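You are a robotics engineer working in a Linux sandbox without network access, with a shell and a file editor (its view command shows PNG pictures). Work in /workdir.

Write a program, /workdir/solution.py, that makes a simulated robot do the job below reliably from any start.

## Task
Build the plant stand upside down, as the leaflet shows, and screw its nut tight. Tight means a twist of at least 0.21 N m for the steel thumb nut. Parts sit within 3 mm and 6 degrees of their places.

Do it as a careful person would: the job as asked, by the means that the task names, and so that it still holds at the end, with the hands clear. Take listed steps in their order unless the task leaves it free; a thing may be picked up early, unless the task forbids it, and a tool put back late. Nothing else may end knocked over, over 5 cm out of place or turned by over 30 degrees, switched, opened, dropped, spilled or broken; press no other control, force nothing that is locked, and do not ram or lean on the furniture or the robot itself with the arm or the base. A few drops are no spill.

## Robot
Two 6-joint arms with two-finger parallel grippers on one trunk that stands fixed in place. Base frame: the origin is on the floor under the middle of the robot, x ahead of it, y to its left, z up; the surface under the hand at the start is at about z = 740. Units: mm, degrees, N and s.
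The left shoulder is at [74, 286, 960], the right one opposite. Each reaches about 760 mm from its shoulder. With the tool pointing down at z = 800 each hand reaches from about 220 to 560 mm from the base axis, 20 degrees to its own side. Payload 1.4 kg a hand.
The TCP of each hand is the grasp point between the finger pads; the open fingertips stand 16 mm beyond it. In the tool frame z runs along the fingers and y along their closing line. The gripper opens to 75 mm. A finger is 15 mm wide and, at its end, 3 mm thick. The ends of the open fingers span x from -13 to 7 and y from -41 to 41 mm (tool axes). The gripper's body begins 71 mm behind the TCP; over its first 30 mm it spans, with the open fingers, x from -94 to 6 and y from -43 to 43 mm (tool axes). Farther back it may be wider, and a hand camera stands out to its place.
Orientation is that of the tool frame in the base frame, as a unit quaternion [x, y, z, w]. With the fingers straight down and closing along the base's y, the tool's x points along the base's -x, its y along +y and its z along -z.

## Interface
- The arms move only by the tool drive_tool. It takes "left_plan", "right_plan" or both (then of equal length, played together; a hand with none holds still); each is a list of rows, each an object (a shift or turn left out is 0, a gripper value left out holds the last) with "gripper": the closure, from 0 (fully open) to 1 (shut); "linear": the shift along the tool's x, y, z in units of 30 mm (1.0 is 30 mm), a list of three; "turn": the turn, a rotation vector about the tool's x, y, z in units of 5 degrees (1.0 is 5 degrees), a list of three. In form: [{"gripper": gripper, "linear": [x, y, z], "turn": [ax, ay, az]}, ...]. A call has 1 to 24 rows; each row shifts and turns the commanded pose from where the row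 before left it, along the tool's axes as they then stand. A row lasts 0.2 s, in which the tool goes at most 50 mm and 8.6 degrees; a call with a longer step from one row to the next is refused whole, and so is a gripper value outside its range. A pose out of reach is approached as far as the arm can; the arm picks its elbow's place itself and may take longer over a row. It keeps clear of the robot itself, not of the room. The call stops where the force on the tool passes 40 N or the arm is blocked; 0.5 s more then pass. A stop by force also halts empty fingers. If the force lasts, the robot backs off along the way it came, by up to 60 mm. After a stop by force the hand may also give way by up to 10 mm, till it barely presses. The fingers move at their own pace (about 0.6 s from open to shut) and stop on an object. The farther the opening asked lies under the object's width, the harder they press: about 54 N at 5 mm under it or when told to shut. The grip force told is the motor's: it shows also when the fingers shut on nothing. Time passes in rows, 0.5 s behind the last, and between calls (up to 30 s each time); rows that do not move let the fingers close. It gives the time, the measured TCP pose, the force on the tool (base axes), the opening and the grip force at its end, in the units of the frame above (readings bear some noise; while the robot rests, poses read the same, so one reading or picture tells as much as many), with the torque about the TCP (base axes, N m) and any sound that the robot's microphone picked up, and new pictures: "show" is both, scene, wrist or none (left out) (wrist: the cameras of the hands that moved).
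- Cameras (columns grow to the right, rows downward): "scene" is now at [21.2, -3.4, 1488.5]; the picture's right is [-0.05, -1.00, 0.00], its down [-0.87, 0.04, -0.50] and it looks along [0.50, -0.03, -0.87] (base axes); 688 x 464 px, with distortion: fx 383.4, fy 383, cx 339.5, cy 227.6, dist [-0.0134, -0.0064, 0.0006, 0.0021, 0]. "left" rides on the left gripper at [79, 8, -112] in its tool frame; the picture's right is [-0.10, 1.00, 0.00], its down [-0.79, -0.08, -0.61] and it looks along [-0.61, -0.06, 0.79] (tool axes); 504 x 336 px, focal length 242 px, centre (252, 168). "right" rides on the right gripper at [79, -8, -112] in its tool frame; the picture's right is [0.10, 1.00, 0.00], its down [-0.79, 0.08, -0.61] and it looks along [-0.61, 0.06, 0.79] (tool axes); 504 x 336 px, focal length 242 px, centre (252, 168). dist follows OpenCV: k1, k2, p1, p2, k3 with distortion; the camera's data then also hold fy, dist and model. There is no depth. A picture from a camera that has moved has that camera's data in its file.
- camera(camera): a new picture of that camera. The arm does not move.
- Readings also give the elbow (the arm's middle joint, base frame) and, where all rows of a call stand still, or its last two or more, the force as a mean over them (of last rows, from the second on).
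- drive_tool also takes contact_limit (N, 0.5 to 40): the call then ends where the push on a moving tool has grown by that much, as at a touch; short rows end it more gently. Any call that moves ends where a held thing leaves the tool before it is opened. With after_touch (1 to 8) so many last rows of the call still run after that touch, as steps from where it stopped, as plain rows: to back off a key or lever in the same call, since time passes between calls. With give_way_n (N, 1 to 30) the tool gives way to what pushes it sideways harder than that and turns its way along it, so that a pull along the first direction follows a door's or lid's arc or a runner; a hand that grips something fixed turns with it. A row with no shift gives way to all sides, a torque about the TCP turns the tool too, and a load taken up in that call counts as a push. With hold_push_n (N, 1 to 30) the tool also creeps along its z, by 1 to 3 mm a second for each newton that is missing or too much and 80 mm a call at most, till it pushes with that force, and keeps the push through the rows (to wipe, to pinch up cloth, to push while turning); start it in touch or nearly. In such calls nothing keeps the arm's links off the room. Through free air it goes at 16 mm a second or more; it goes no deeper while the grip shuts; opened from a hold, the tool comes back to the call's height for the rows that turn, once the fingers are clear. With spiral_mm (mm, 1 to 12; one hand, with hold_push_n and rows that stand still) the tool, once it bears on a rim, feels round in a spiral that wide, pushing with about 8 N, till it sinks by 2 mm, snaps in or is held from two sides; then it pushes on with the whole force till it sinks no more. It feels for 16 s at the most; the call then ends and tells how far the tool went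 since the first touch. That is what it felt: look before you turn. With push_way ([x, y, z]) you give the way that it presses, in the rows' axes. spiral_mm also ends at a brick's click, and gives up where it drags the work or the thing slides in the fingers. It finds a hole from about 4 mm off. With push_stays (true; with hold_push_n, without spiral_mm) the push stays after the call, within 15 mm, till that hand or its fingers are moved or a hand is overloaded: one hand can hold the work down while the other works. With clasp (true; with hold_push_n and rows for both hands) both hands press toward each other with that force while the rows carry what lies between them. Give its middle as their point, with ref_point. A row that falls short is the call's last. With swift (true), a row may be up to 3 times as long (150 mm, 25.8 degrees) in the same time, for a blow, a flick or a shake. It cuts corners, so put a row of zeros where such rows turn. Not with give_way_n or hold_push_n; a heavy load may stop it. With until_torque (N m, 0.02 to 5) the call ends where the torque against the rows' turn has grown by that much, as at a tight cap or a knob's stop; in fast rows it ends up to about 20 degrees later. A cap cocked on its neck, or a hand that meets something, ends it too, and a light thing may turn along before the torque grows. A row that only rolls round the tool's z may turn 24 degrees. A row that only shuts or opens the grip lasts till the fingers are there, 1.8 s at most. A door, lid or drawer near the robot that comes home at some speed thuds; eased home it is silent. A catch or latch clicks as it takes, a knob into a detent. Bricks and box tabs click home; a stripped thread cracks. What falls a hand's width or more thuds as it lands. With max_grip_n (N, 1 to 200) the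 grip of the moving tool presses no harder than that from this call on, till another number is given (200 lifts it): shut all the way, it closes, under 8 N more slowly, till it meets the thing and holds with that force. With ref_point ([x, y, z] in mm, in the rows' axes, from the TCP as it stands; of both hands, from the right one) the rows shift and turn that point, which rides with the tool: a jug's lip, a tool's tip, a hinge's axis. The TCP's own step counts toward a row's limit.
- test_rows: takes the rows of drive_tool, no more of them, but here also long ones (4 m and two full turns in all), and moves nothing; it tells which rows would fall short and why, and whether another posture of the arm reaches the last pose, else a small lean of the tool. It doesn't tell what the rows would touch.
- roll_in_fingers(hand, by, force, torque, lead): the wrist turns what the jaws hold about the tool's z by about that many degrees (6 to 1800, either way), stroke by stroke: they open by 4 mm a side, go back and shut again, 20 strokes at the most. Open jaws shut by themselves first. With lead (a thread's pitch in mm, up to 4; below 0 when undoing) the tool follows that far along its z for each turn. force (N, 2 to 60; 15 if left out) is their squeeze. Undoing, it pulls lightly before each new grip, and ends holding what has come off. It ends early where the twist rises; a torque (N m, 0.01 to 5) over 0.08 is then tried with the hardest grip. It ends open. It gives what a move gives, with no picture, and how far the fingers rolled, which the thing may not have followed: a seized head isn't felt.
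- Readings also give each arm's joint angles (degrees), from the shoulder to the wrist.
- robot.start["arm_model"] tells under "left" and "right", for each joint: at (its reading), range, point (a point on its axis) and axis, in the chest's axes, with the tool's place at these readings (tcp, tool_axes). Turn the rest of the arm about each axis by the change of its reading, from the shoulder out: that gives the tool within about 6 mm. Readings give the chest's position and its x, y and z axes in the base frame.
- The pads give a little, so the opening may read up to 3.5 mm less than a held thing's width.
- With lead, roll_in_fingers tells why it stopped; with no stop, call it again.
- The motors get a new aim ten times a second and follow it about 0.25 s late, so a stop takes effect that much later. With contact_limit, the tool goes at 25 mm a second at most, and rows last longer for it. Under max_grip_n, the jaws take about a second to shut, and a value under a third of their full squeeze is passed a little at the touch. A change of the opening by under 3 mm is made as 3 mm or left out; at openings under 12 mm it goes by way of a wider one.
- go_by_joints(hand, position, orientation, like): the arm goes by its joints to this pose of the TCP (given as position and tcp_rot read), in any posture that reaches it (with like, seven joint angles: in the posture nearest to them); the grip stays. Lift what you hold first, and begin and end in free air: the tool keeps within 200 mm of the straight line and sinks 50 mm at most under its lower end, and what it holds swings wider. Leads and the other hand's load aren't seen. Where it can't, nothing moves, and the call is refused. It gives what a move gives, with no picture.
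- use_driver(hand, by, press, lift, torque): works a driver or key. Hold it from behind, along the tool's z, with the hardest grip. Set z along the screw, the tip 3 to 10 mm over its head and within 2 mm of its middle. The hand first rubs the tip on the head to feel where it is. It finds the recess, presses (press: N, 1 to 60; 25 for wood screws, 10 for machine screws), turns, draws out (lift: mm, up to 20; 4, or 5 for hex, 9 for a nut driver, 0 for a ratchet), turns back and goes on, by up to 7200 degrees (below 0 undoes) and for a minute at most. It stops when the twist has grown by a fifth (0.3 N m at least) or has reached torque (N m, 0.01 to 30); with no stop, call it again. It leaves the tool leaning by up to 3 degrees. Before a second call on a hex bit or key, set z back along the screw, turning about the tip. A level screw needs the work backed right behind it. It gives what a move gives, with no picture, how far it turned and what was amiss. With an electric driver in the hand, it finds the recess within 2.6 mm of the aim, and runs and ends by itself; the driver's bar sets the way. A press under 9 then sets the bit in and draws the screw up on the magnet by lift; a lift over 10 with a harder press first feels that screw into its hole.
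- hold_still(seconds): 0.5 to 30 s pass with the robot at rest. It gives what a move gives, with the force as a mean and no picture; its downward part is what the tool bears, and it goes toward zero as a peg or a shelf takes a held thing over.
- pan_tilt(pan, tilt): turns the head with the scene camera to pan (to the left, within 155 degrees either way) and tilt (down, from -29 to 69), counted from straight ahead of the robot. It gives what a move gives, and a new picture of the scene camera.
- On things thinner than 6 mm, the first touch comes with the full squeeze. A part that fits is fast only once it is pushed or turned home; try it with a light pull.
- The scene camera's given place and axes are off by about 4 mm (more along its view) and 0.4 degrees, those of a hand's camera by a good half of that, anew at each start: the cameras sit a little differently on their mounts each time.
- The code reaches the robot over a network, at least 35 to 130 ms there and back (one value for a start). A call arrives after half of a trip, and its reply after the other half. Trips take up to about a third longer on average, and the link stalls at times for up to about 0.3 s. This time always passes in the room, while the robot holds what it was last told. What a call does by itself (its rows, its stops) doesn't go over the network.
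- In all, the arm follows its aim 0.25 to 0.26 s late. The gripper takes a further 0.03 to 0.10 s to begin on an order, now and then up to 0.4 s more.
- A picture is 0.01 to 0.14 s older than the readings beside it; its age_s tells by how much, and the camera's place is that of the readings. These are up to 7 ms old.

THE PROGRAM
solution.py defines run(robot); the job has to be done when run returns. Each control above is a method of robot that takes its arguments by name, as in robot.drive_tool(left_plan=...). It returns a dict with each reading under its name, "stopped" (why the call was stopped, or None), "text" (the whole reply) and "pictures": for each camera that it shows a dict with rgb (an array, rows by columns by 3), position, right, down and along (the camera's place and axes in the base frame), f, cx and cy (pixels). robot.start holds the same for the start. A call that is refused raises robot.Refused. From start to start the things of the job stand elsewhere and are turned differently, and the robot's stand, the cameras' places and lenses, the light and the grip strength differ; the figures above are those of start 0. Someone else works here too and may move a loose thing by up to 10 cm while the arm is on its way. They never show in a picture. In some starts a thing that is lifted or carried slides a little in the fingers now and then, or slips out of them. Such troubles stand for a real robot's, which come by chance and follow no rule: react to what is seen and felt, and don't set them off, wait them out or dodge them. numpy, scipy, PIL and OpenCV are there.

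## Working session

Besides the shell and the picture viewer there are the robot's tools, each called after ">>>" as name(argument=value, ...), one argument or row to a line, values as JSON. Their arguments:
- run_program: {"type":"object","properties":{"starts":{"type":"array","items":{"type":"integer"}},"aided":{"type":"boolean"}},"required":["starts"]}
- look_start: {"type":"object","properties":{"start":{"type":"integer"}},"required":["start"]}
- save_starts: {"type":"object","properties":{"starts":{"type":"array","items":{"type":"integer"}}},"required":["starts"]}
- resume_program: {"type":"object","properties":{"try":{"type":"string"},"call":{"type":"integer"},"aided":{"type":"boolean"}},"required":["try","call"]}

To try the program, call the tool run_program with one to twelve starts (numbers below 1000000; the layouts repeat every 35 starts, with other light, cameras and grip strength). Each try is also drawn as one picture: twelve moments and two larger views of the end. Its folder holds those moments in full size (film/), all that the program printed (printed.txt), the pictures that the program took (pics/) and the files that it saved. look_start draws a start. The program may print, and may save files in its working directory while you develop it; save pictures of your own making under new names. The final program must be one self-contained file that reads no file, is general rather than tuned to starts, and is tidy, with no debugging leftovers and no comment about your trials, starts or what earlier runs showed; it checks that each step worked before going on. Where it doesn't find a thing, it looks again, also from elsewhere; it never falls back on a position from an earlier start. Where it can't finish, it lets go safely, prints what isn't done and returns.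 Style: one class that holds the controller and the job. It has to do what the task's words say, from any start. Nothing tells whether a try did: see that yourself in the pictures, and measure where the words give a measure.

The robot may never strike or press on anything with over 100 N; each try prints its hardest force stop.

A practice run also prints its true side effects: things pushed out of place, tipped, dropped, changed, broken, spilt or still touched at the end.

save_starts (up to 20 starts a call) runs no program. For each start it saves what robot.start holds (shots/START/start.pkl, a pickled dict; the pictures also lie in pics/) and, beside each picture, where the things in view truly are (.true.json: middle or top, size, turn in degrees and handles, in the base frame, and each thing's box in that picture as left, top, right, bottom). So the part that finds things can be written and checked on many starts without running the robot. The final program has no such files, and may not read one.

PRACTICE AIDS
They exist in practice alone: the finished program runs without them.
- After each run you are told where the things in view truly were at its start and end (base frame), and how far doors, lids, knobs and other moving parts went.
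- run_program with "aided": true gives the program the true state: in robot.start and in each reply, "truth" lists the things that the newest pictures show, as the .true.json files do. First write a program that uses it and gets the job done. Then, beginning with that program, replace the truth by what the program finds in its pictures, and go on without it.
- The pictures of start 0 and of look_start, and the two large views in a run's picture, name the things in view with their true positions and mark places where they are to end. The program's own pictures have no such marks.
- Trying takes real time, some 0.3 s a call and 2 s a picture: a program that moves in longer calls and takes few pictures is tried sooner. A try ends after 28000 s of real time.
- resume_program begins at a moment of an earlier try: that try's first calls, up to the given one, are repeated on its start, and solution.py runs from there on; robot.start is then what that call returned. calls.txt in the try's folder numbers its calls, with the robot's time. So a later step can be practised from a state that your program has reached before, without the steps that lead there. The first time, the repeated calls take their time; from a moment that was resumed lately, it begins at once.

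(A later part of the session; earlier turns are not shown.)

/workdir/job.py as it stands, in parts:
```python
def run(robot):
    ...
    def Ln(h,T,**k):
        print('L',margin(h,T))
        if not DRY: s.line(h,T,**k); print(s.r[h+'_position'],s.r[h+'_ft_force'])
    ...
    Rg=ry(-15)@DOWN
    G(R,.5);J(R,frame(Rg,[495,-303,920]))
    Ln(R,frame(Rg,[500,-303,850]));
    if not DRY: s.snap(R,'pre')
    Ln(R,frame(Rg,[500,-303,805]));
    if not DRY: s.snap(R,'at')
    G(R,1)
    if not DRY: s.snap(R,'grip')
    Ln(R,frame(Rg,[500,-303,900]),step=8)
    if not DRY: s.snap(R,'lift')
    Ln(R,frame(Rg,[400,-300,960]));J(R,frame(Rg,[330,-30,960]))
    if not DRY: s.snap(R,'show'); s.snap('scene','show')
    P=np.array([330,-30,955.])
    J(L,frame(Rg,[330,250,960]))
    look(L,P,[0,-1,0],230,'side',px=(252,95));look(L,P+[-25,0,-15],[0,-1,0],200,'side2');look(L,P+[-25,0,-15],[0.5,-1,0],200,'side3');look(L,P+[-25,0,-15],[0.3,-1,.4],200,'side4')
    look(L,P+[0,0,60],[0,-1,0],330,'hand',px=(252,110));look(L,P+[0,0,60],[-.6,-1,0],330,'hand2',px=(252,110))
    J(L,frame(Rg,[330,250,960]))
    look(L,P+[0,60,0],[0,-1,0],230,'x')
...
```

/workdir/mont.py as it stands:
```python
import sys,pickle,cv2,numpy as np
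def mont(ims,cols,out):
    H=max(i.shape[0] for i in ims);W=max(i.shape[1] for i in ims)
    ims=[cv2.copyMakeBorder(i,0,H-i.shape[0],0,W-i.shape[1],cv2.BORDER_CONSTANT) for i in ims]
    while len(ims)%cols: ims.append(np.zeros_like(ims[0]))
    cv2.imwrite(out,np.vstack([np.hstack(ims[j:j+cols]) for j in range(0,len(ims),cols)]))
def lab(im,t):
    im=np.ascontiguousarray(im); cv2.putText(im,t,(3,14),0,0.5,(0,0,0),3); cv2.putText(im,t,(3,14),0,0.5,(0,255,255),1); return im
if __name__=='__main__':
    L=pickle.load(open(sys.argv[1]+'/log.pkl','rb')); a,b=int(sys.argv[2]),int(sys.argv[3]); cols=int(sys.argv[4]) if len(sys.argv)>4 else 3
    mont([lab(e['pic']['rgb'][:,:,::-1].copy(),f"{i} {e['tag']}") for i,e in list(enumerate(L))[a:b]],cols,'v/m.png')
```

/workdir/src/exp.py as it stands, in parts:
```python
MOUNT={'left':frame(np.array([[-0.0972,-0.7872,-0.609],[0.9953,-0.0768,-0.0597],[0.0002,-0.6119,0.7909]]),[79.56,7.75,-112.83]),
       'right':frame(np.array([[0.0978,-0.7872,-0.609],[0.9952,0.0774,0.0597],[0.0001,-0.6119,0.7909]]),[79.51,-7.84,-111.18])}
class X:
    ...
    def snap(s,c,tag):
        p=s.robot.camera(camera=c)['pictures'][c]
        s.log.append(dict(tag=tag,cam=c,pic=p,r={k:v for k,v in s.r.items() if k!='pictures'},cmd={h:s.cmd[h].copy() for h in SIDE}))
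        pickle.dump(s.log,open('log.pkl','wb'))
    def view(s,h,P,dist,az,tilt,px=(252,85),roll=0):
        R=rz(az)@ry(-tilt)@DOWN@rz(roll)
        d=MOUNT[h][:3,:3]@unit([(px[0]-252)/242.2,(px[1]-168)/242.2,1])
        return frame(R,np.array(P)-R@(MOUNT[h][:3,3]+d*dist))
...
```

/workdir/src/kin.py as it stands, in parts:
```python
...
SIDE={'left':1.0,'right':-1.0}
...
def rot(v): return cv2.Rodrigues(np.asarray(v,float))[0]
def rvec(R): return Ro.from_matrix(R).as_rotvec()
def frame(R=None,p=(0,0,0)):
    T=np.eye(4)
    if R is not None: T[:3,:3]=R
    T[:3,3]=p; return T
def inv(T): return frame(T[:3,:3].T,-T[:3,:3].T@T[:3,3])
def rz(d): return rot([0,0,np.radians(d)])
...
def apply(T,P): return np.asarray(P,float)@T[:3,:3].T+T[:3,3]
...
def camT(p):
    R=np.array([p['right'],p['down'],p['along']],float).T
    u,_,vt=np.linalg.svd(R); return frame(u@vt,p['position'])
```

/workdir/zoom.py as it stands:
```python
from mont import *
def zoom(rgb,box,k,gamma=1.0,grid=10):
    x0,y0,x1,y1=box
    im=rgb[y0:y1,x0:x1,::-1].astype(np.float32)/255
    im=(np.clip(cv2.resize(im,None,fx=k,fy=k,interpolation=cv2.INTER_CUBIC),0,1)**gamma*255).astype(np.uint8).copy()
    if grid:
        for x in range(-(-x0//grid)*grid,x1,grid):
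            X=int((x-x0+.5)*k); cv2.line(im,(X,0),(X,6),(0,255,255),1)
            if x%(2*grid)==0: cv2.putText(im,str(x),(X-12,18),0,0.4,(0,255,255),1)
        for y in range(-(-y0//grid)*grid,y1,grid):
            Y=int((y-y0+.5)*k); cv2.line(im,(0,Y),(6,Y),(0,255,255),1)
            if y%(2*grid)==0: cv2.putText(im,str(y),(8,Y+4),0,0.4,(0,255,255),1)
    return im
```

>>> run_program(
  starts=[1],
)

```text
start 1: the program ran to its end; ended at 52 s after 33 calls; force stops 0; side effects: none; picture: runs/007_start1/film.png
truly, at the start (base frame, mm): round stand top middle [527.0, -132.0, 839.0], turned -89.0 degrees; maple cleat middle [362.0, -39.0, 761.0], turned -89.0 degrees; turned pillar middle [495.0, 291.0, 803.0], turned 13.0 degrees; curved walnut leg middle [514.0, -303.0, 810.0], turned 1.0 degrees; curved walnut leg middle [514.0, -359.0, 810.0], turned 1.0 degrees; curved walnut leg middle [515.0, -415.0, 810.0], turned 1.0 degrees; curved walnut leg middle [516.0, -471.0, 810.0], turned 1.0 degrees; brass leg plate middle [588.0, 36.0, 758.0], turned -110.0 degrees; steel thumb nut middle [467.0, 123.0, 760.0], turned -59.0 degrees; leg holder middle [490.0, -387.0, 768.0], turned -89.0 degrees; pillar holder middle [563.0, 158.0, 763.0], turned -89.0 degrees
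truly, at the end (base frame, mm): round stand top middle [527.0, -132.0, 839.0], turned -89.0 degrees; maple cleat middle [362.0, -39.0, 761.0], turned -89.0 degrees; turned pillar middle [495.0, 291.0, 803.0], turned 13.0 degrees; curved walnut leg middle [518.0, -303.0, 812.0], turned 1.0 degrees; curved walnut leg middle [514.0, -359.0, 810.0], turned 1.0 degrees; curved walnut leg middle [515.0, -415.0, 810.0], turned 1.0 degrees; curved walnut leg middle [516.0, -471.0, 810.0], turned 1.0 degrees; brass leg plate middle [588.0, 36.0, 758.0], turned -110.0 degrees; steel thumb nut middle [467.0, 123.0, 760.0], turned -59.0 degrees; plant stand board middle [487.0, -133.0, 746.0], turned -89.0 degrees; pillar holder middle [563.0, 158.0, 763.0], turned -89.0 degrees; leg holder middle [490.0, -387.0, 768.0], turned -89.0 degrees
38.1 0.0
J 30.84184295681041
L 44.41967699689795
[500.2, -303.0, 853.7] [0.3, 0.2, 0.9]
L 52.727649972418874
[501.2, -302.6, 809.1] [-2.7, -0.5, 1.0]
13.4 54.6
L 34.39890363246122
STOP stopped in row 7 (right hand): the held thing left the tool; the commanded pose is now the measured one []
[497.8, -304.0, 850.1] [-0.3, 0.1, 0.2]
L 30.395971757328596
[401.9, -301.3, 960.0] [8.3, -1.1, 1.7]
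J 22.798577451901266
J 31.049577410616948
side 33 (array([318.,  66., 987.]), array([ 0.12, -0.93, -0.34]), array([ 22., -15., 140.,   1.,  35., -46.]))
side2 33 (array([297.,  37., 978.]), array([ 0.07, -0.95, -0.32]), array([ 28., -13., 142.,  -7.,  37., -34.]))
side3 26 (array([297.,  41., 971.]), array([ 0.24, -0.94, -0.25]), array([ 24.,  -9., 149., -27.,  41.,  28.]))
side4 1 (array([282.,  43., 953.]), array([ 0.3 , -0.95,  0.04]), array([ 29.,   4., 170., -87.,  46.,   6.]))
hand 23 (array([ 309.,  164., 1031.]), array([ 0.33, -0.91, -0.25]), array([  1., -39., 148.,  17.,  25., -83.]))
hand2 -28 (array([ 408.,  150., 1023.]), array([-0.13, -0.98, -0.13]), 0)
J 31.049577410616948
x 23 (array([307., 127., 987.]), array([ 0.19, -0.95, -0.26]), array([  9., -27., 150.,   5.,  25., -68.]))
J 23.8200395771864
front 30 (array([ 313.,  134., 1015.]), array([ 0.27, -0.91, -0.31]), array([ 10., -32., 145.,  13.,  32., -70.]))
J 8.879935825494398
back 30 (array([ 313.,  134., 1015.]), array([ 0.27, -0.91, -0.31]), array([ 10., -32., 145.,  13.,  32., -70.]))
back2 1 (array([281.,  64., 946.]), array([ 0.41, -0.91,  0.02]), array([ 26.,   2., 174., -87.,  50.,  14.]))
0.0 42.1
```

```bash
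cd /workdir; python3 mont.py runs/007_start1 0 5 5; cp v/m.png v/m2.png; python3 - <<'E'
from mont import *
L=pickle.load(open('runs/007_start1/log.pkl','rb'))
print([(i,e['tag']) for i,e in enumerate(L)])
mont([lab(((e['pic']['rgb'][:,:,::-1]/255.)**.6*255).astype(np.uint8),f"{i} {e['tag']}") for i,e in enumerate(L) if i in (0,2,3,6,9,11,12,8)],4,'v/m.png')
E
```

```text
[(0, 'pre'), (1, 'at'), (2, 'grip'), (3, 'lift'), (4, 'show'), (5, 'show'), (6, 'side'), (7, 'side2'), (8, 'side3'), (9, 'hand'), (10, 'x'), (11, 'front'), (12, 'back')]
```

View /workdir/v/m.png

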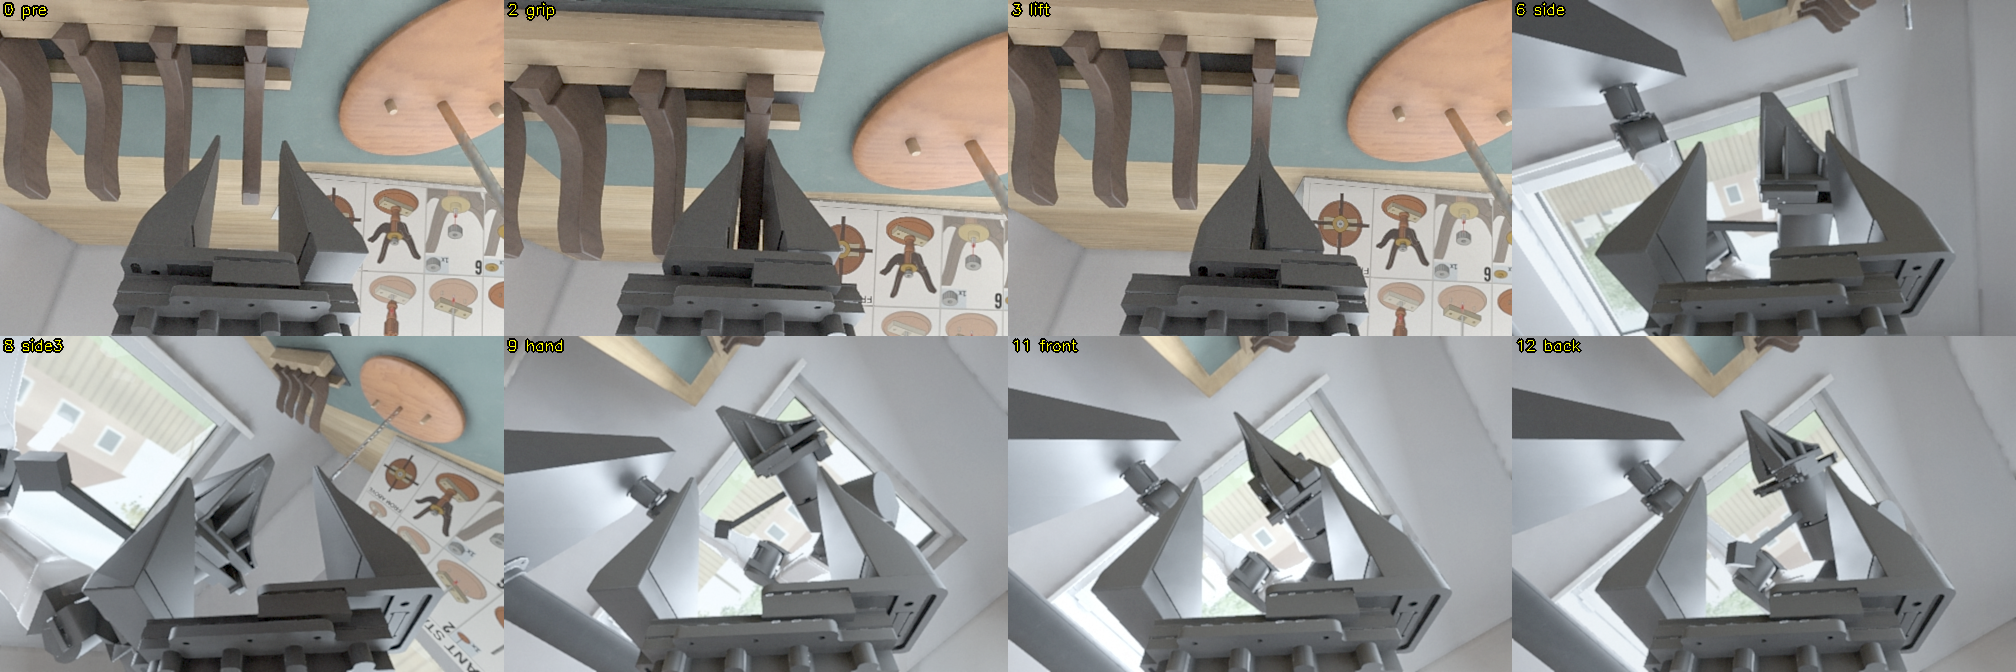

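```bash
cd /workdir; python3 - <<'E'
s=open('job.py').read()
s=s.replace("""    Ln(R,frame(Rg,[500,-303,900]),step=8)
""","""    for z in range(810,865,6):
        Ln(R,frame(Rg,[500,-303,z]),step=8); print(s.r['right_finger_gap'],s.r['right_ft_torque'],[l for l in s.r['text'].split('\\n') if 'sound' in l or 'micro' in l])
        if z in (822,834,846): s.snap(R,'z%d'%z)
    Ln(R,frame(Rg,[500,-303,900]),step=8)
""")
open('job.py','w').write(s)
E
(cat src/kin.py src/exp.py job.py; echo DRY=False) > solution.py
```

```text
(no output)
```

>>> run_program(
  starts=[36],
)

```text
start 36: the program ran to its end; ended at 60 s after 46 calls; force stops 0; side effects: stand leg1 is still touched; picture: runs/008_start36/film.png
truly, at the start (base frame, mm): round stand top middle [527.0, -132.0, 839.0], turned -89.0 degrees; maple cleat middle [362.0, -39.0, 761.0], turned -89.0 degrees; turned pillar middle [495.0, 291.0, 803.0], turned 13.0 degrees; curved walnut leg middle [514.0, -303.0, 810.0], turned 1.0 degrees; curved walnut leg middle [514.0, -359.0, 810.0], turned 1.0 degrees; curved walnut leg middle [515.0, -415.0, 810.0], turned 1.0 degrees; curved walnut leg middle [516.0, -471.0, 810.0], turned 1.0 degrees; brass leg plate middle [588.0, 36.0, 758.0], turned -110.0 degrees; steel thumb nut middle [467.0, 123.0, 760.0], turned -59.0 degrees; leg holder middle [490.0, -387.0, 768.0], turned -89.0 degrees; pillar holder middle [563.0, 158.0, 763.0], turned -89.0 degrees
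truly, at the end (base frame, mm): round stand top middle [527.0, -132.0, 839.0], turned -89.0 degrees; maple cleat middle [362.0, -39.0, 761.0], turned -89.0 degrees; turned pillar middle [495.0, 291.0, 803.0], turned 13.0 degrees; curved walnut leg middle [336.0, -32.0, 958.0], turned -52.0 degrees; curved walnut leg middle [515.0, -415.0, 810.0], turned 1.0 degrees; curved walnut leg middle [516.0, -471.0, 810.0], turned 1.0 degrees; brass leg plate middle [588.0, 36.0, 758.0], turned -110.0 degrees; steel thumb nut middle [467.0, 123.0, 760.0], turned -59.0 degrees; plant stand board middle [487.0, -133.0, 746.0], turned -89.0 degrees; pillar holder middle [563.0, 158.0, 763.0], turned -89.0 degrees; leg holder middle [490.0, -387.0, 768.0], turned -89.0 degrees
38.1 0.1
J 30.84184295681041
L 44.41967699689795
[502.3, -303.0, 852.4] [-0.2, 0.8, 1.4]
L 52.727649972418874
[500.3, -303.7, 809.3] [0.9, 1.3, 1.7]
13.2 53.8
L 51.8369089418736
[500.2, -304.6, 810.5] [-2.1, 0.0, -0.5]
13.2 [-0.04, -0.06, 0.02] []
L 50.75719278258249
[500.3, -304.3, 812.3] [2.1, 0.3, -3.4]
13.2 [-0.04, -0.09, 0.04] []
L 49.66578224279776
[500.2, -304.0, 817.7] [-0.4, 0.3, -1.4]
13.2 [-0.07, -0.04, 0.07] []
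L 48.562770396369906
[500.5, -304.1, 823.5] [-1.9, 0.4, -2.4]
13.2 [-0.04, -0.05, 0.02] []
L 47.44821596515357
[500.3, -303.9, 829.5] [0.2, -0.2, -1.7]
13.2 [-0.02, -0.08, 0.01] []
L 46.32214061419863
[497.9, -303.1, 834.9] [0.3, -1.3, -1.4]
13.2 [-0.04, -0.06, 0.03] []
L 45.184525994013185
[497.6, -304.0, 841.9] [-1.5, 0.3, -1.7]
13.2 [-0.02, -0.05, -0.02] []
L 44.035310477914194
[497.0, -304.5, 847.1] [3.3, -0.2, -3.1]
13.2 [-0.02, -0.08, -0.03] []
L 42.87438553121733
[496.7, -304.7, 853.6] [-6.6, 0.1, -1.7]
13.2 [-0.02, -0.08, -0.01] []
L 41.70159163516271
[496.9, -304.7, 859.2] [-7.1, 0.3, -2.2]
13.2 [-0.05, -0.06, -0.05] []
L 34.39890363246122
[498.2, -303.3, 895.7] [-4.3, 0.6, -3.3]
L 30.395971757328596
[403.4, -299.8, 959.5] [4.4, -0.5, 1.0]
J 22.798577451901266
J 31.049577410616948
side 33 (array([318.,  66., 987.]), array([ 0.12, -0.93, -0.34]), array([ 22., -15., 140.,   1.,  35., -46.]))
side2 33 (array([297.,  37., 978.]), array([ 0.07, -0.95, -0.32]), array([ 28., -13., 142.,  -7.,  37., -34.]))
side3 26 (array([297.,  41., 971.]), array([ 0.24, -0.94, -0.25]), array([ 24.,  -9., 149., -27.,  41.,  28.]))
side4 1 (array([282.,  43., 953.]), array([ 0.3 , -0.95,  0.04]), array([ 29.,   4., 170., -87.,  46.,   6.]))
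hand 23 (array([ 309.,  164., 1031.]), array([ 0.33, -0.91, -0.25]), array([  1., -39., 148.,  17.,  25., -83.]))
hand2 -28 (array([ 408.,  150., 1023.]), array([-0.13, -0.98, -0.13]), 0)
J 31.049577410616948
x 23 (array([307., 127., 987.]), array([ 0.19, -0.95, -0.26]), array([  9., -27., 150.,   5.,  25., -68.]))
J 23.8200395771864
front 30 (array([ 313.,  134., 1015.]), array([ 0.27, -0.91, -0.31]), array([ 10., -32., 145.,  13.,  32., -70.]))
J 8.879935825494398
back 30 (array([ 313.,  134., 1015.]), array([ 0.27, -0.91, -0.31]), array([ 10., -32., 145.,  13.,  32., -70.]))
back2 1 (array([281.,  64., 946.]), array([ 0.41, -0.91,  0.02]), array([ 26.,   2., 174., -87.,  50.,  14.]))
13.2 54.4
```

```bash
cd /workdir; python3 - <<'E'
from zoom import *
L=pickle.load(open('runs/008_start36/log.pkl','rb'))
print([(i,e['tag']) for i,e in enumerate(L)])
g=lambda i:L[i]['pic']['rgb']
mont([zoom(g(9),(170,20,340,230),3,.5),zoom(g(10),(170,20,340,230),3,.5),zoom(g(11),(170,20,340,230),3,.5),zoom(g(12),(170,20,340,230),3,.5),zoom(g(14),(170,20,340,230),3,.5),zoom(g(7),(170,20,340,230),3,.5)],3,'v/m.png')
E
```

```text
[(0, 'pre'), (1, 'at'), (2, 'grip'), (3, 'z822'), (4, 'z834'), (5, 'z846'), (6, 'lift'), (7, 'show'), (8, 'show'), (9, 'side'), (10, 'side2'), (11, 'side3'), (12, 'hand'), (13, 'x'), (14, 'front'), (15, 'back')]
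```

View /workdir/v/m.png

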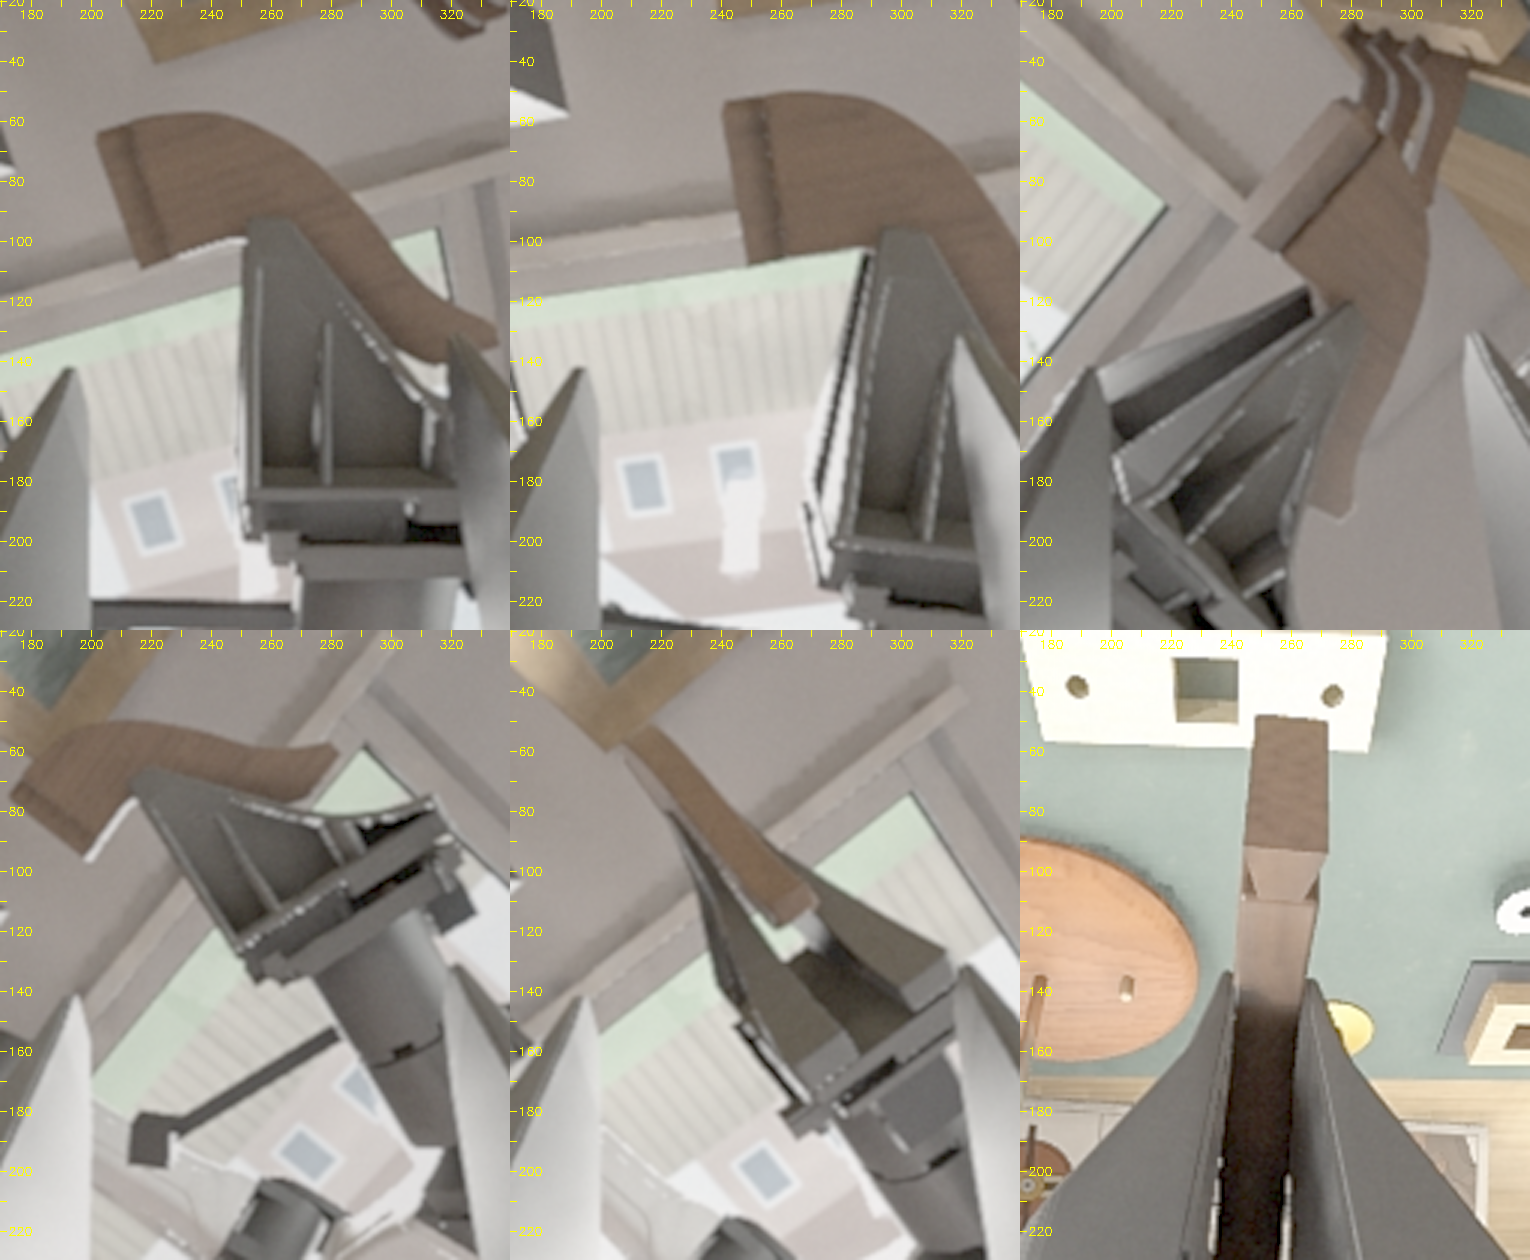

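```bash
cd /workdir; cat > src/eng.py <<'E'
def loft(rings,edges=True):
    V=np.asarray(rings,float); Vn=np.roll(V,-1,1)
    N=np.cross(Vn[1:]-V[:-1],V[1:]-Vn[:-1])
    caps=[np.cross(V[k],Vn[k]).sum(0)*s for k,s in((0,-1),(-1,1))]
    if (caps[1]@(V[-1].mean(0)-V[-2].mean(0))-caps[0]@(V[1].mean(0)-V[0].mean(0)))<0: return loft(V[:,::-1],edges)
    n=V.shape[1]
    N=np.concatenate([np.tile(caps[0],(1,n,1)),N,np.tile(caps[1],(1,n,1))])
    N/=np.linalg.norm(N,axis=2,keepdims=True)+1e-12
    E=np.concatenate([np.stack([V,Vn],2).reshape(-1,2,3),np.stack([V[:-1],V[1:]],2).reshape(-1,2,3)])
    F=np.concatenate([np.stack([N[:-1],N[1:]],2).reshape(-1,2,3),np.stack([np.roll(N[1:-1],1,1),N[1:-1]],2).reshape(-1,2,3)])
    W=np.concatenate([np.tile(V[0].mean(0),(1,n,1)),V,np.tile(V[-1].mean(0),(1,n,1))]); Wn=np.roll(W,-1,1)
    tri=np.concatenate([np.stack([W[1:-1],Wn[1:-1],Wn[2:]],2)[:-1].reshape(-1,3,3),np.stack([W[:-1],Wn[1:],W[1:]],2)[:-1].reshape(-1,3,3),np.stack([W[-2],Wn[-2],W[-1]],1)])
    k=len(E) if edges else 0
    return dict(E=E[:k],N=F[:k],tri=tri)
def ring(r,z,n=24,at=(0,0)):
    a=np.arange(n)*2*np.pi/n; r=r*(1+(np.pi/n)**2/3)
    return np.c_[at[0]+r*np.cos(a),at[1]+r*np.sin(a),np.full(n,z)]
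def rect(a,b,z,at=(0,0)): return np.array([[a,b,z],[-a,b,z],[-a,-b,z],[a,-b,z]],float)+[at[0],at[1],0]
def lathe(prof,n=24,at=(0,0),edges=True): return loft([ring(r,z,n,at) for r,z in prof],edges)
def box(x0,x1,y0,y1,z0,z1,edges=True): return loft([rect((x1-x0)/2,(y1-y0)/2,z,((x0+x1)/2,(y0+y1)/2)) for z in(z0,z1)],edges)
def rim(P,up,closed=True):
    P=np.asarray(P,float); E=np.stack([P,np.roll(P,-1,0)],1)[:None if closed else -1]
    return dict(E=E,N=np.tile([up,np.zeros(3)],(len(E),1,1)).astype(float),tri=np.zeros((0,3,3)))
def join(*ms): return {k:np.concatenate([m[k] for m in ms]) for k in ms[0]}
def moved(m,T): return dict(E=apply(T,m['E']),N=m['N']@T[:3,:3].T,tri=apply(T,m['tri']))
def project(pic,P):
    x=P[...,:2]/np.maximum(P[...,2:],1e-3)
    if 'dist' in pic:
        k1,k2,p1,p2,k3=pic['dist']; r=np.minimum((x**2).sum(-1),2.0); a,b=x[...,0],x[...,1]; g=1+r*(k1+r*(k2+r*k3))
        x=np.stack([a*g+2*p1*a*b+p2*(r+2*a*a),b*g+p1*(r+2*b*b)+2*p2*a*b],-1)
    return x*[pic['f'],pic.get('fy',pic['f'])]+[pic['cx']-PIX,pic['cy']-PIX]
PIX=0.5
def hidden(P,tri,slack=0.6):
    if not len(P) or not len(tri): return np.zeros(len(P),bool)
    a,b,c=tri[:,0],tri[:,1],tri[:,2]
    M=np.stack([np.cross(b,c),np.cross(c,a),np.cross(a,b)]); det=(M[0]*a).sum(1)
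    x=P[:,:2]/P[:,2:]; t=tri[...,:2]/np.maximum(tri[...,2:],1e-3)
    k=(det<-1e-6)&(t.max(1)>x.min(0)).all(1)&(t.min(1)<x.max(0)).all(1)&(tri[...,2].max(1)>0)
    M=(M[:,k]/det[k,None]).astype(np.float32); Q=(P*(1-slack/np.linalg.norm(P,axis=1))[:,None]).astype(np.float32)
    A,B,C=(Q@m.T for m in M)
    return ((A>=0)&(B>=0)&(C>=0)&(A+B+C>1)).any(1)
def outline(m,T,pic,tri,step=2.5):
    eye=-T[:3,:3].T@T[:3,3]; v=eye-m['E'].mean(1); v/=np.linalg.norm(v,axis=1,keepdims=True)
    c=np.einsum('kij,kj->ki',m['N'],v); crease=(m['N'][:,0]*m['N'][:,1]).sum(1)<0.8
    sil=(c[:,0]*c[:,1]<0)
    k=np.flatnonzero(sil|(crease&(c.max(1)>0.12)))
    Ec=apply(T,m['E'][k]); ok=Ec[...,2].max(1)>20; k,Ec=k[ok],Ec[ok]
    dist=np.maximum(np.linalg.norm(Ec,axis=2).mean(1),60); d=Ec[:,1]-Ec[:,0]
    L=np.linalg.norm(np.cross(d,Ec.mean(1)),axis=1)/dist**2*pic['f']
    n=np.maximum(np.round(L/step),1).astype(int); i=np.repeat(np.arange(len(k)),n)
    t=(np.arange(n.sum())-np.repeat(np.cumsum(n)-n,n)+.5)/n[i]; w=np.minimum(L/n/step,1)[i]
    P=Ec[i,0]+d[i]*t[:,None]; uv=project(pic,P); H,W=pic['rgb'].shape[:2]
    ok=(P[:,2]>20)&(uv>2).all(1)&(uv<[W-3,H-3]).all(1)&(w>.05)
    i,t,w,P,uv=i[ok],t[ok],w[ok],P[ok],uv[ok]
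    g=project(pic,P+1e-3*d[i])-uv; g/=np.linalg.norm(g,axis=1,keepdims=True)+1e-12; nrm=np.c_[g[:,1],-g[:,0]]
    out=(m['N'][k[i]].sum(1))@T[:3,:3].T; flip=((project(pic,P+1e-2*out)-uv)*nrm).sum(1)<0; nrm[flip]*=-1
    ok=~hidden(P,tri)
    return dict(k=k[i][ok],t=t[ok],w=w[ok],uv=uv[ok],n=nrm[ok],sil=sil[k[i]][ok])
def at(m,o): return m['E'][o['k'],0]+(m['E'][o['k'],1]-m['E'][o['k'],0])*o['t'][:,None]
def prep(pic):
    if 'img' not in pic: pic['img']=cv2.GaussianBlur(pic['rgb'].astype(np.float32),(0,0),0.6)
    return pic['img']
def profiles(pic,uv,nrm,reach):
    s=np.arange(-reach-1,reach+1.01,.5); tan=np.c_[-nrm[:,1],nrm[:,0]]; acc=0
    for a in(-1,0,1):
        q=((uv+a*tan)[:,None]+s[None,:,None]*nrm[:,None]).astype(np.float32)
        acc=acc+cv2.remap(prep(pic),q[...,0],q[...,1],cv2.INTER_CUBIC,borderMode=cv2.BORDER_REPLICATE)/3
    return s,acc
def peaks(pic,uv,nrm,reach,count=3):
    s,c=profiles(pic,uv,nrm,reach)
    d=c[:,2:]-c[:,:-2]; g=np.linalg.norm(d,axis=2); s=s[1:-1]
    top=(g[:,1:-1]>=g[:,:-2])&(g[:,1:-1]>g[:,2:]); val=np.where(top,g[:,1:-1],0)
    j=np.argsort(-val,1)[:,:count]; r=np.arange(len(uv))[:,None]
    a,b,e=g[r,j],g[r,j+1],g[r,j+2]
    return s[j+1]+.25*(a-e)/np.minimum(a-2*b+e,-1e-6)*(val[r,j]>0),val[r,j],d[r,j+1].sum(2)/1.732
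def draw(pic,outs,box_,k,gamma=.8):
    x0,y0,x1,y1=box_
    im=pic['rgb'][y0:y1,x0:x1,::-1].astype(np.float32)/255
    im=(np.clip(cv2.resize(im,None,fx=k,fy=k,interpolation=cv2.INTER_CUBIC),0,1)**gamma*255).astype(np.uint8).copy()
    for uv in outs:
        for u,v in uv: cv2.circle(im,(int((u-x0+.5)*k*16-8),int((v-y0+.5)*k*16-8)),12 if k<3 else 18,(255,0,255),-1,cv2.LINE_AA,4)
    return im
E
cat > src/shapes.py <<'E'
S0=dict(top_r=80.,top_h=14.,pin_x=48.,pin_r=4.,pin_h=12.,pin_t=3.,rod_r=3.8,rod_h=173.,
 cl_s=12.3,cl_h=4.5,cl_x=48.,
 p_c=13.,p_in=14.,p_w=7.3,p_m=4.2,p_b=4.5,p_head=76.,p_slot=86.,p_ten=11.7,p_tz=17.,p_cr=19.,p_c1=24.,p_c2=30.,p_r1=13.,p_r2=13.,p_r3=16.,p_r4=17.,p_r5=14.,
 pl_h=3.,pl_r=10.,pl_b=4.3,nut_r=14.7,nut_b=3.8,nut_h=17.,
 ph_a=30.,ph_s=12.5,ph_h=3.,
 t_d=10.,t_w=6.6,t_n=3.6,t_h=39.,
 lh_x0=-38.,lh_x1=-13.,lh_y=109.,lh_x2=23.,lh_x3=33.,lh_z=18.,lh_h=3.)
LO=[(0,0),(9,.5),(18,3),(27,7.5),(36,14),(45,24),(54,38),(62,53),(69,67),(76,79),(83,88),(90,95)]
UP=[(0,39),(6,39),(12,39.5),(18,41),(24,44),(31,51),(38,60),(45,71),(52,82),(58,90),(65,96),(74,96.3)]
for i in range(len(LO)): S0['lo%d'%i]=0.;S0['up%d'%i]=0.
UPZ=np.array([0,0,1.])
def curve(C,d):
    C=np.array(C,float); t=np.gradient(C,axis=0); t/=np.linalg.norm(t,axis=1,keepdims=True)
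    n=np.c_[-t[:,1],t[:,0]]; n[0]=[0,1]
    return C+n*np.array(d)[:,None]
def shape(name,S):
    g=type('g',(),S)
    if name=='top':
        return join(lathe([(g.top_r,0),(g.top_r,g.top_h)],72),lathe([(g.rod_r,g.top_h),(g.rod_r,g.rod_h)],16),
            *[lathe([(g.pin_r,g.top_h),(g.pin_r,g.top_h+g.pin_h-3),(g.pin_t,g.top_h+g.pin_h)],12,(x,0)) for x in(-g.pin_x,g.pin_x)])
    if name=='cleat':
        return join(box(-65,65,-22,22,0,18),*[rim(p,UPZ*s) for z,s in((18,1),(0,-1)) for p in(rect(g.cl_s,g.cl_s,z),ring(g.cl_h,z,12,(g.cl_x,0)),ring(g.cl_h,z,12,(-g.cl_x,0)))])
    if name=='pillar':
        q=[(24,-g.p_c),(24,-g.p_m),(g.p_in,-g.p_w),(g.p_in,g.p_w),(24,g.p_m),(24,g.p_c)]
        def around(q,z): return np.concatenate([np.c_[q,np.full(len(q),z)]@rz(90*k).T for k in range(4)])
        head=loft([around([q[0],q[-1]],z) for z in(g.p_head,127)]); keep=head['E'][:,:,2].min(1)<126
        head['E'],head['N']=head['E'][keep],head['N'][keep]
        slots=[moved(rim([(24,-g.p_m,127),(24,-g.p_m,g.p_slot),(24,g.p_m,g.p_slot),(24,g.p_m,127)],[1,0,0],False),frame(rz(90*k))) for k in range(4)]
        return join(head,rim(around(q,127),UPZ),rim(ring(g.p_b,127,12),UPZ),rim(ring(g.p_b,0,12),-UPZ),*slots,box(-g.p_ten,g.p_ten,-g.p_ten,g.p_ten,0,g.p_tz),
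            lathe([(g.p_cr,g.p_tz),(g.p_cr,g.p_c1),(g.p_r1,g.p_c2),(g.p_r2,40),(g.p_r3,52),(g.p_r4,64),(g.p_r5,g.p_head)],24))
    if name=='plate': return join(lathe([(30,0),(30,g.pl_h)],40),lathe([(g.pl_r,g.pl_h),(g.pl_r,12)],24),rim(ring(g.pl_b,12,12),UPZ))
    if name=='nut': return join(lathe([(g.nut_r,0),(g.nut_r,g.nut_h)],32),rim(ring(g.nut_b,g.nut_h,12),UPZ))
    if name=='ph': return join(box(-45,45,-45,45,0,g.ph_h),box(-g.ph_a,g.ph_a,-g.ph_a,g.ph_a,g.ph_h,22),rim(rect(g.ph_s,g.ph_s,22),UPZ))
    if name=='board': return box(-160,160,-400,400,-12,0)
    if name=='lh': return join(box(-43,43,-117,117,0,g.lh_h),box(g.lh_x0,g.lh_x1,-g.lh_y,g.lh_y,g.lh_h,32),box(g.lh_x2,g.lh_x3,-g.lh_y,g.lh_y,g.lh_h,g.lh_z))
    if name=='leg':
        lo=curve(LO,[S['lo%d'%i] for i in range(len(LO))]);up=curve(UP,[S['up%d'%i] for i in range(len(LO))])
        body=loft([[(a[0],-7,a[1]),(a[0],7,a[1]),(b[0],7,b[1]),(b[0],-7,b[1])] for a,b in zip(lo,up)])
        return join(body,loft([[(0,-g.t_n,z),(0,g.t_n,z),(-g.t_d,g.t_w,z),(-g.t_d,-g.t_w,z)] for z in(0,g.t_h)]))
def gripper(gap,edges=False):
    sec=[(17,-11,7,4),(0,-20,7,7),(-25,-42,7,15),(-45,-64,7,22),(-62,-90,7,29)]
    f=[loft([[(x0,s*gap/2,z),(x1,s*gap/2,z),(x1,s*(gap/2+t),z),(x0,s*(gap/2+t),z)] for z,x0,x1,t in sec],edges) for s in(1,-1)]
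    return join(*f,box(-94,7,-46,46,-100,-60,edges))
E
cat > cal.py <<'E'
import sys
exec(''.join(open('/workdir/src/'+f).read() for f in('kin.py','exp.py','eng.py','shapes.py')))
from mont import mont,lab
np.set_printoptions(precision=2,suppress=True,linewidth=170)
def dT(x): return frame(rot(np.radians(x[3:6])),x[:3])
def P_(x,y,z,yaw): return frame(rz(yaw),[x,y,z])
def world1():
    W=dict(top=P_(527,-132,752,-89),cleat=P_(362,-39,752,-89),pillar=P_(495,291,740,13),plate=P_(588,36,752,0),nut=P_(467,123,752,0),ph=P_(563,158,752,1),lh=P_(490,-387,752,1),board=P_(487,-133,752,1))
    for i in range(4): W['leg%d'%i]=W['lh']@frame(None,[-15,84-56*i,9.5])
    return W
def kind(n): return n.rstrip('0123456789')
def scene_tri(view,W,M):
    Ci=inv(view['C']); tri=[apply(Ci@W[n],M[kind(n)]['tri']) for n in view['things']]
    h=view['cam']
    if h in SIDE: tri.append(apply(inv(MOUNT[h]),gripper(view['r'][h+'_finger_gap'])['tri']))
    for T,gap in view.get('others',[]): tri.append(apply(Ci@T,gripper(gap)['tri']))
    return np.concatenate(tri)
def outs(view,W,M):
    tri=scene_tri(view,W,M)
    return {n:outline(M[kind(n)],inv(view['C'])@W[n],view['pic'],tri) for n in view['things']}
def mkview(e,things):
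    v=dict(e); v['C0']=camT(e['pic']); v['C']=v['C0'].copy(); v['things']=list(things)
    v['pivot']=inv(MOUNT[e['cam']]) if e['cam'] in SIDE else np.eye(4); return v
def match(view,o,sig):
    d,g,sg=peaks(view['pic'],o['uv'],o['n'],int(min(3*sig+1.5,16)))
    L=np.minimum(g,40)*(g>4)*np.exp(-d*d/(2*sig*sig)); j=L.argmax(1); r=np.arange(len(j))
    return d[r,j],o['w']*L[r,j]/(L.sum(1)+6),sg[r,j]
def bundle(views,W,S,sigs,free=(),objfree=None,W0=None,camsig=(8,4),verbose=True):
    objfree=objfree or {}; W0=W0 or W
    for sig in sigs:
        M={k:shape(k,S) for k in {kind(n) for n in W}}
        Md={p:{k:shape(k,{**S,p:S[p]+.05}) for k in M} for p in free}
        oi={n:6*len(views)+6*i for i,n in enumerate(objfree)}; s0=6*len(views)+6*len(objfree); n_=s0+len(free)
        H=np.zeros((n_,n_));b=np.zeros(n_);allr=[]
        for vi,v in enumerate(views):
            pv=v['C']@v['pivot']; rr=[]
            for n,o in outs(v,W,M).items():
                if len(o['t'])<3: continue
                d,w,sg=match(v,o,sig); P=at(M[kind(n)],o); T=inv(v['C'])@W[n]
                f=lambda T,P:((project(v['pic'],apply(T,P))-o['uv'])*o['n']).sum(1)
                J=np.zeros((len(d),n_))
                for a in range(6):
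                    D=dT(np.eye(6)[a]*.01); J[:,6*vi+a]=f(v['pivot']@inv(D)@inv(pv)@W[n],P)/.01
                    if n in oi: J[:,oi[n]+a]=f(T@D,P)/.01
                for a,p in enumerate(free): J[:,s0+a]=f(T,at(Md[p][kind(n)],o))/.05
                w=w/(1+(d/sig)**2)/sig**2/4
                H+=J.T@(J*w[:,None]);b+=J.T@(w*d);rr.append(np.c_[d,w])
            rr=np.concatenate(rr) if rr else np.zeros((1,2)); v['rms']=np.sqrt((rr[:,0]**2*rr[:,1]).sum()/(rr[:,1].sum()+1e-9)); v['n']=rr[:,1].sum()*sig**2*4
            E=inv(v['C0']@v['pivot'])@pv; v['err']=np.r_[E[:3,3],np.degrees(rvec(E[:3,:3]))]
            p=1/np.repeat(v.get('sig',camsig),3)**2.; sl=slice(6*vi,6*vi+6); H[sl,sl]+=np.diag(p); b[sl]-=p*v['err']
        for n,sg in objfree.items():
            E=inv(W0[n])@W[n]; p=1/np.array(sg)**2.; sl=slice(oi[n],oi[n]+6); H[sl,sl]+=np.diag(p); b[sl]-=p*np.r_[E[:3,3],np.degrees(rvec(E[:3,:3]))]
        H[s0:,s0:]+=np.eye(len(free))*.5
        C=np.linalg.inv(H);x=C@b
        for vi,v in enumerate(views): v['C']=v['C']@v['pivot']@dT(x[6*vi:6*vi+6])@inv(v['pivot']); v['sd']=np.sqrt(np.diag(C)[6*vi:6*vi+6])
        for n in oi: W[n]=W[n]@dT(x[oi[n]:oi[n]+6])
        for a,p in enumerate(free): S[p]+=x[s0+a]
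    if verbose and free: print(' '.join(f'{p}={S[p]:.2f}({np.sqrt(C[s0+a,s0+a]):.2f})' for a,p in enumerate(free)))
def show(views,W,S,box_=(0,0,504,336),k=1,cols=3,gamma=.8):
    M={k_:shape(k_,S) for k_ in {kind(n) for n in W}}
    mont([lab(draw(v['pic'],[o['uv'] for o in outs(v,W,M).values()],v.get('box',box_),v.get('k',k),gamma),v['tag']) for v in views],cols,'v/m.png')
E
cat > c1.py <<'E'
from cal import *
L=pickle.load(open('runs/006_start1/log.pkl','rb'))
W=world1(); W['top1']=P_(456,-176,752,-89); S=dict(S0)
V=[mkview(e,[n for n in W if n!=('top1' if i<20 else 'top')]) for i,e in enumerate(L)]
show([V[i] for i in(2,6,9,13,16,20,24,26,27)],W,S,(60,0,460,230),1.5)
E
python3 c1.py
```

```text
(no output)
```

View /workdir/v/m.png

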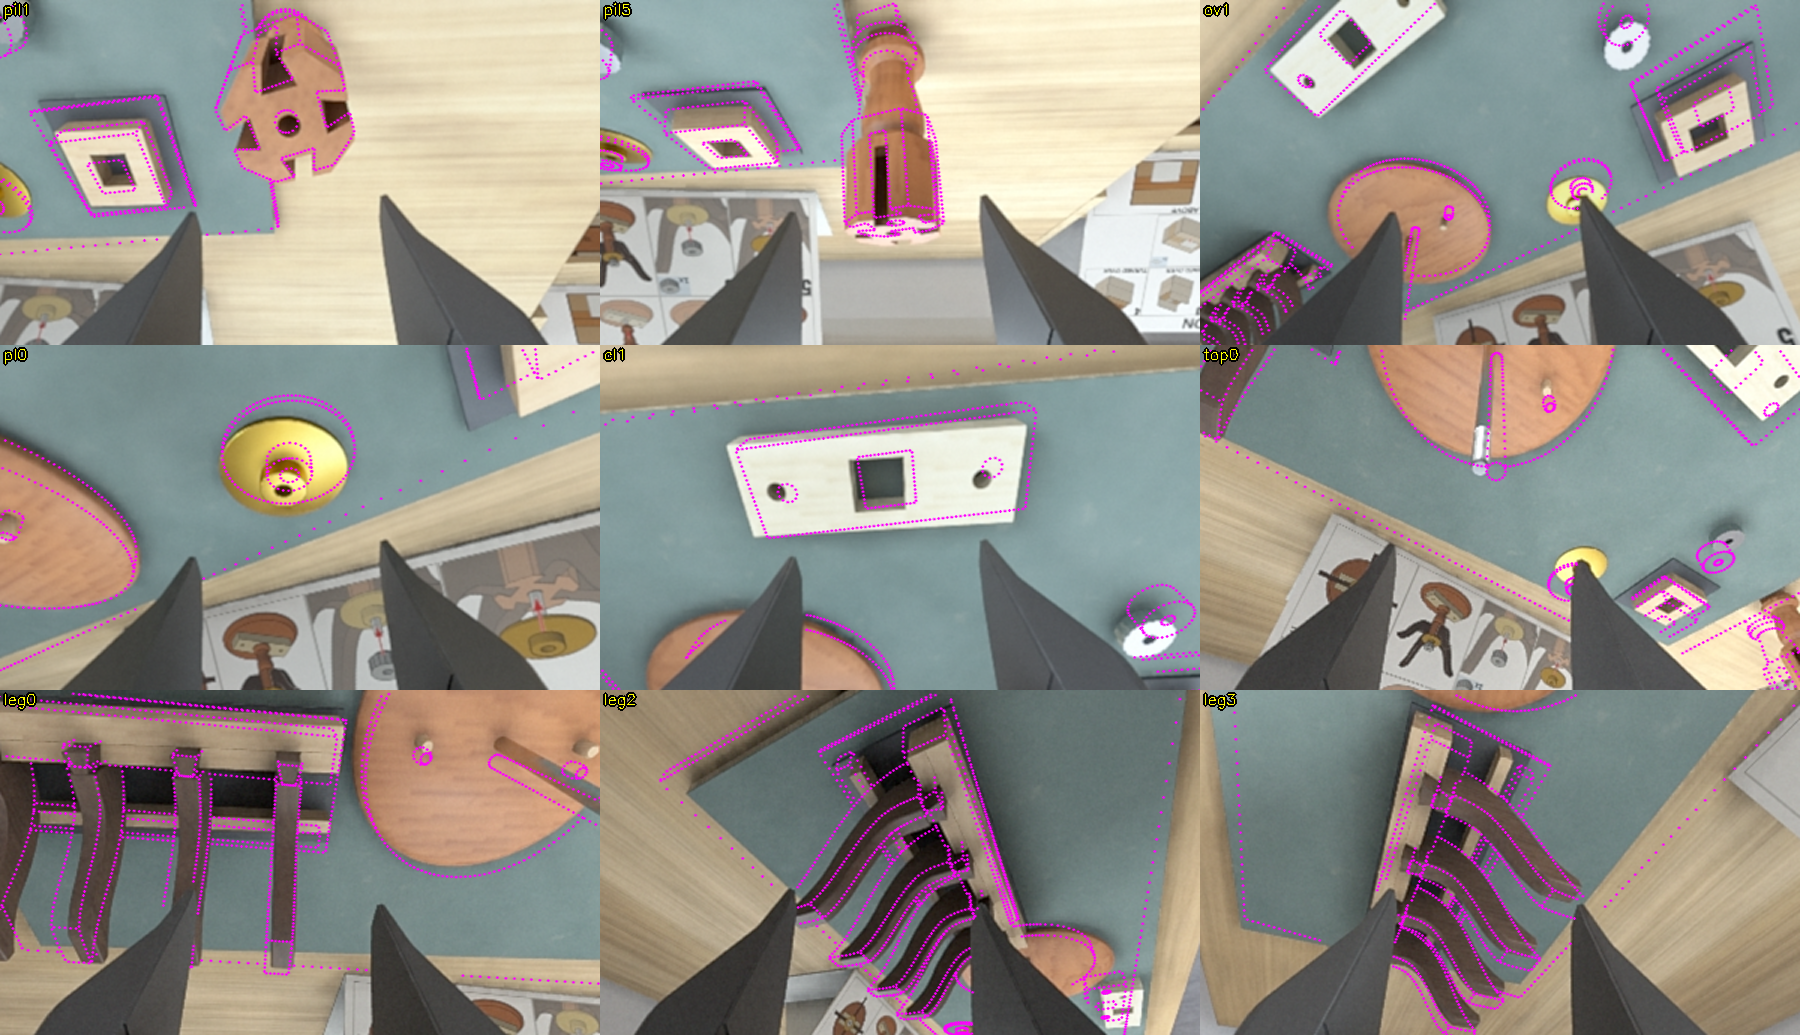

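```bash
cd /workdir; cat > c1.py <<'E'
from cal import *
import time
L=pickle.load(open('runs/006_start1/log.pkl','rb'))
W=world1(); W['top1']=P_(456,-176,752,-89); S=dict(S0); W0=dict(W)
V=[mkview(e,[n for n in W if n!=('top1' if i<20 else 'top')]) for i,e in enumerate(L) if e['cam']!='scene']
V=[mkview(e,[n for n in W if n!=('top1' if i<20 else 'top')]) for i,e in enumerate(L) if e['cam']!='scene']
t=time.time()
# per-arm mean error first, then each view
bundle(V,W,S,[8,8,6,6,4,4,3,3,2,2])
print(time.time()-t)
for v in V: print(v['tag'],v['err'],round(v['rms'],2),round(v['n']))
pickle.dump((V,W,W0,S),open('c1.pkl','wb'))
show([V[i-1] for i in(2,6,9,13,16,20,24,26,27)],W,S,(60,0,460,230),1.5)
E
python3 c1.py
```

```text
7.548109769821167
pil0 [ 1.06 -0.46 -2.36  1.98  1.29 -3.24] 1.4 293
pil1 [ 1.14 -0.55 -2.7   1.78  1.36 -3.31] 1.37 303
pil2 [ 3.05 -2.68 -0.31  2.05 -0.49 -3.03] 1.51 329
pil3 [ 1.1  -0.51 -2.47  0.76  1.94 -2.97] 0.71 318
pil4 [ 2.75 -2.76 -1.7   1.11  1.58 -3.45] 1.29 310
pil5 [ 3.24 -1.66 -3.12  1.17  1.69 -2.88] 1.37 318
up [ 2.26 -1.33 -1.68  2.02  0.96 -2.92] 0.88 407
ov0 [-3.04  0.41 -0.77  1.96  2.46 -2.76] 1.33 454
ov1 [ 2.34 -0.93 -2.28  1.25  2.06 -3.27] 1.4 439
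nut0 [ 4.21 -1.64 -5.47  1.77  1.43 -3.08] 1.52 211
nut1 [ 5.4  -1.49 -7.08  1.19  3.07 -4.21] 1.12 317
ph0 [ 0.66 -6.   -3.52  4.03  2.28 -2.39] 1.0 201
pl0 [  6.77  -1.6  -10.36   1.35   2.06  -3.17] 1.3 199
pl1 [ 4.17 -0.22 -5.76 -0.59  4.02 -3.49] 1.35 202
cl0 [ 3.93  1.65 -1.85  0.23  1.57 -3.67] 1.11 267
cl1 [ 1.8  -2.02 -3.48 -0.31  1.   -0.97] 1.42 208
cl2 [ 4.94 -3.71 -3.1   0.59  0.57 -1.01] 1.36 306
up [ 1.71 -0.84 -1.94  1.29  1.6  -3.32] 0.66 498
ovr [ 4.21 -4.83  1.92 -0.05 -0.51  0.16] 1.51 390
top0 [ 5.21  6.62 -8.4   0.35 -2.21  0.46] 1.21 289
top1 [-4.01  5.92 -1.63 -0.5   2.    1.13] 1.48 165
top2 [ 2.29 -2.64  3.83 -2.35 -1.32  0.26] 1.61 142
ovr [ 2.04 -4.44  3.73 -0.85  0.75  0.66] 1.63 331
leg0 [ 3.06 -0.18 -3.74 -0.04 -1.38  2.72] 1.06 674
leg1 [ 0.97 -0.3   2.59 -2.62  0.63  0.36] 1.54 296
leg2 [  6.17  -0.48 -13.59   3.37   0.16   1.29] 1.09 583
leg3 [ 1.16  4.13 -6.04 -2.99 -0.97  3.27] 1.5 313
```

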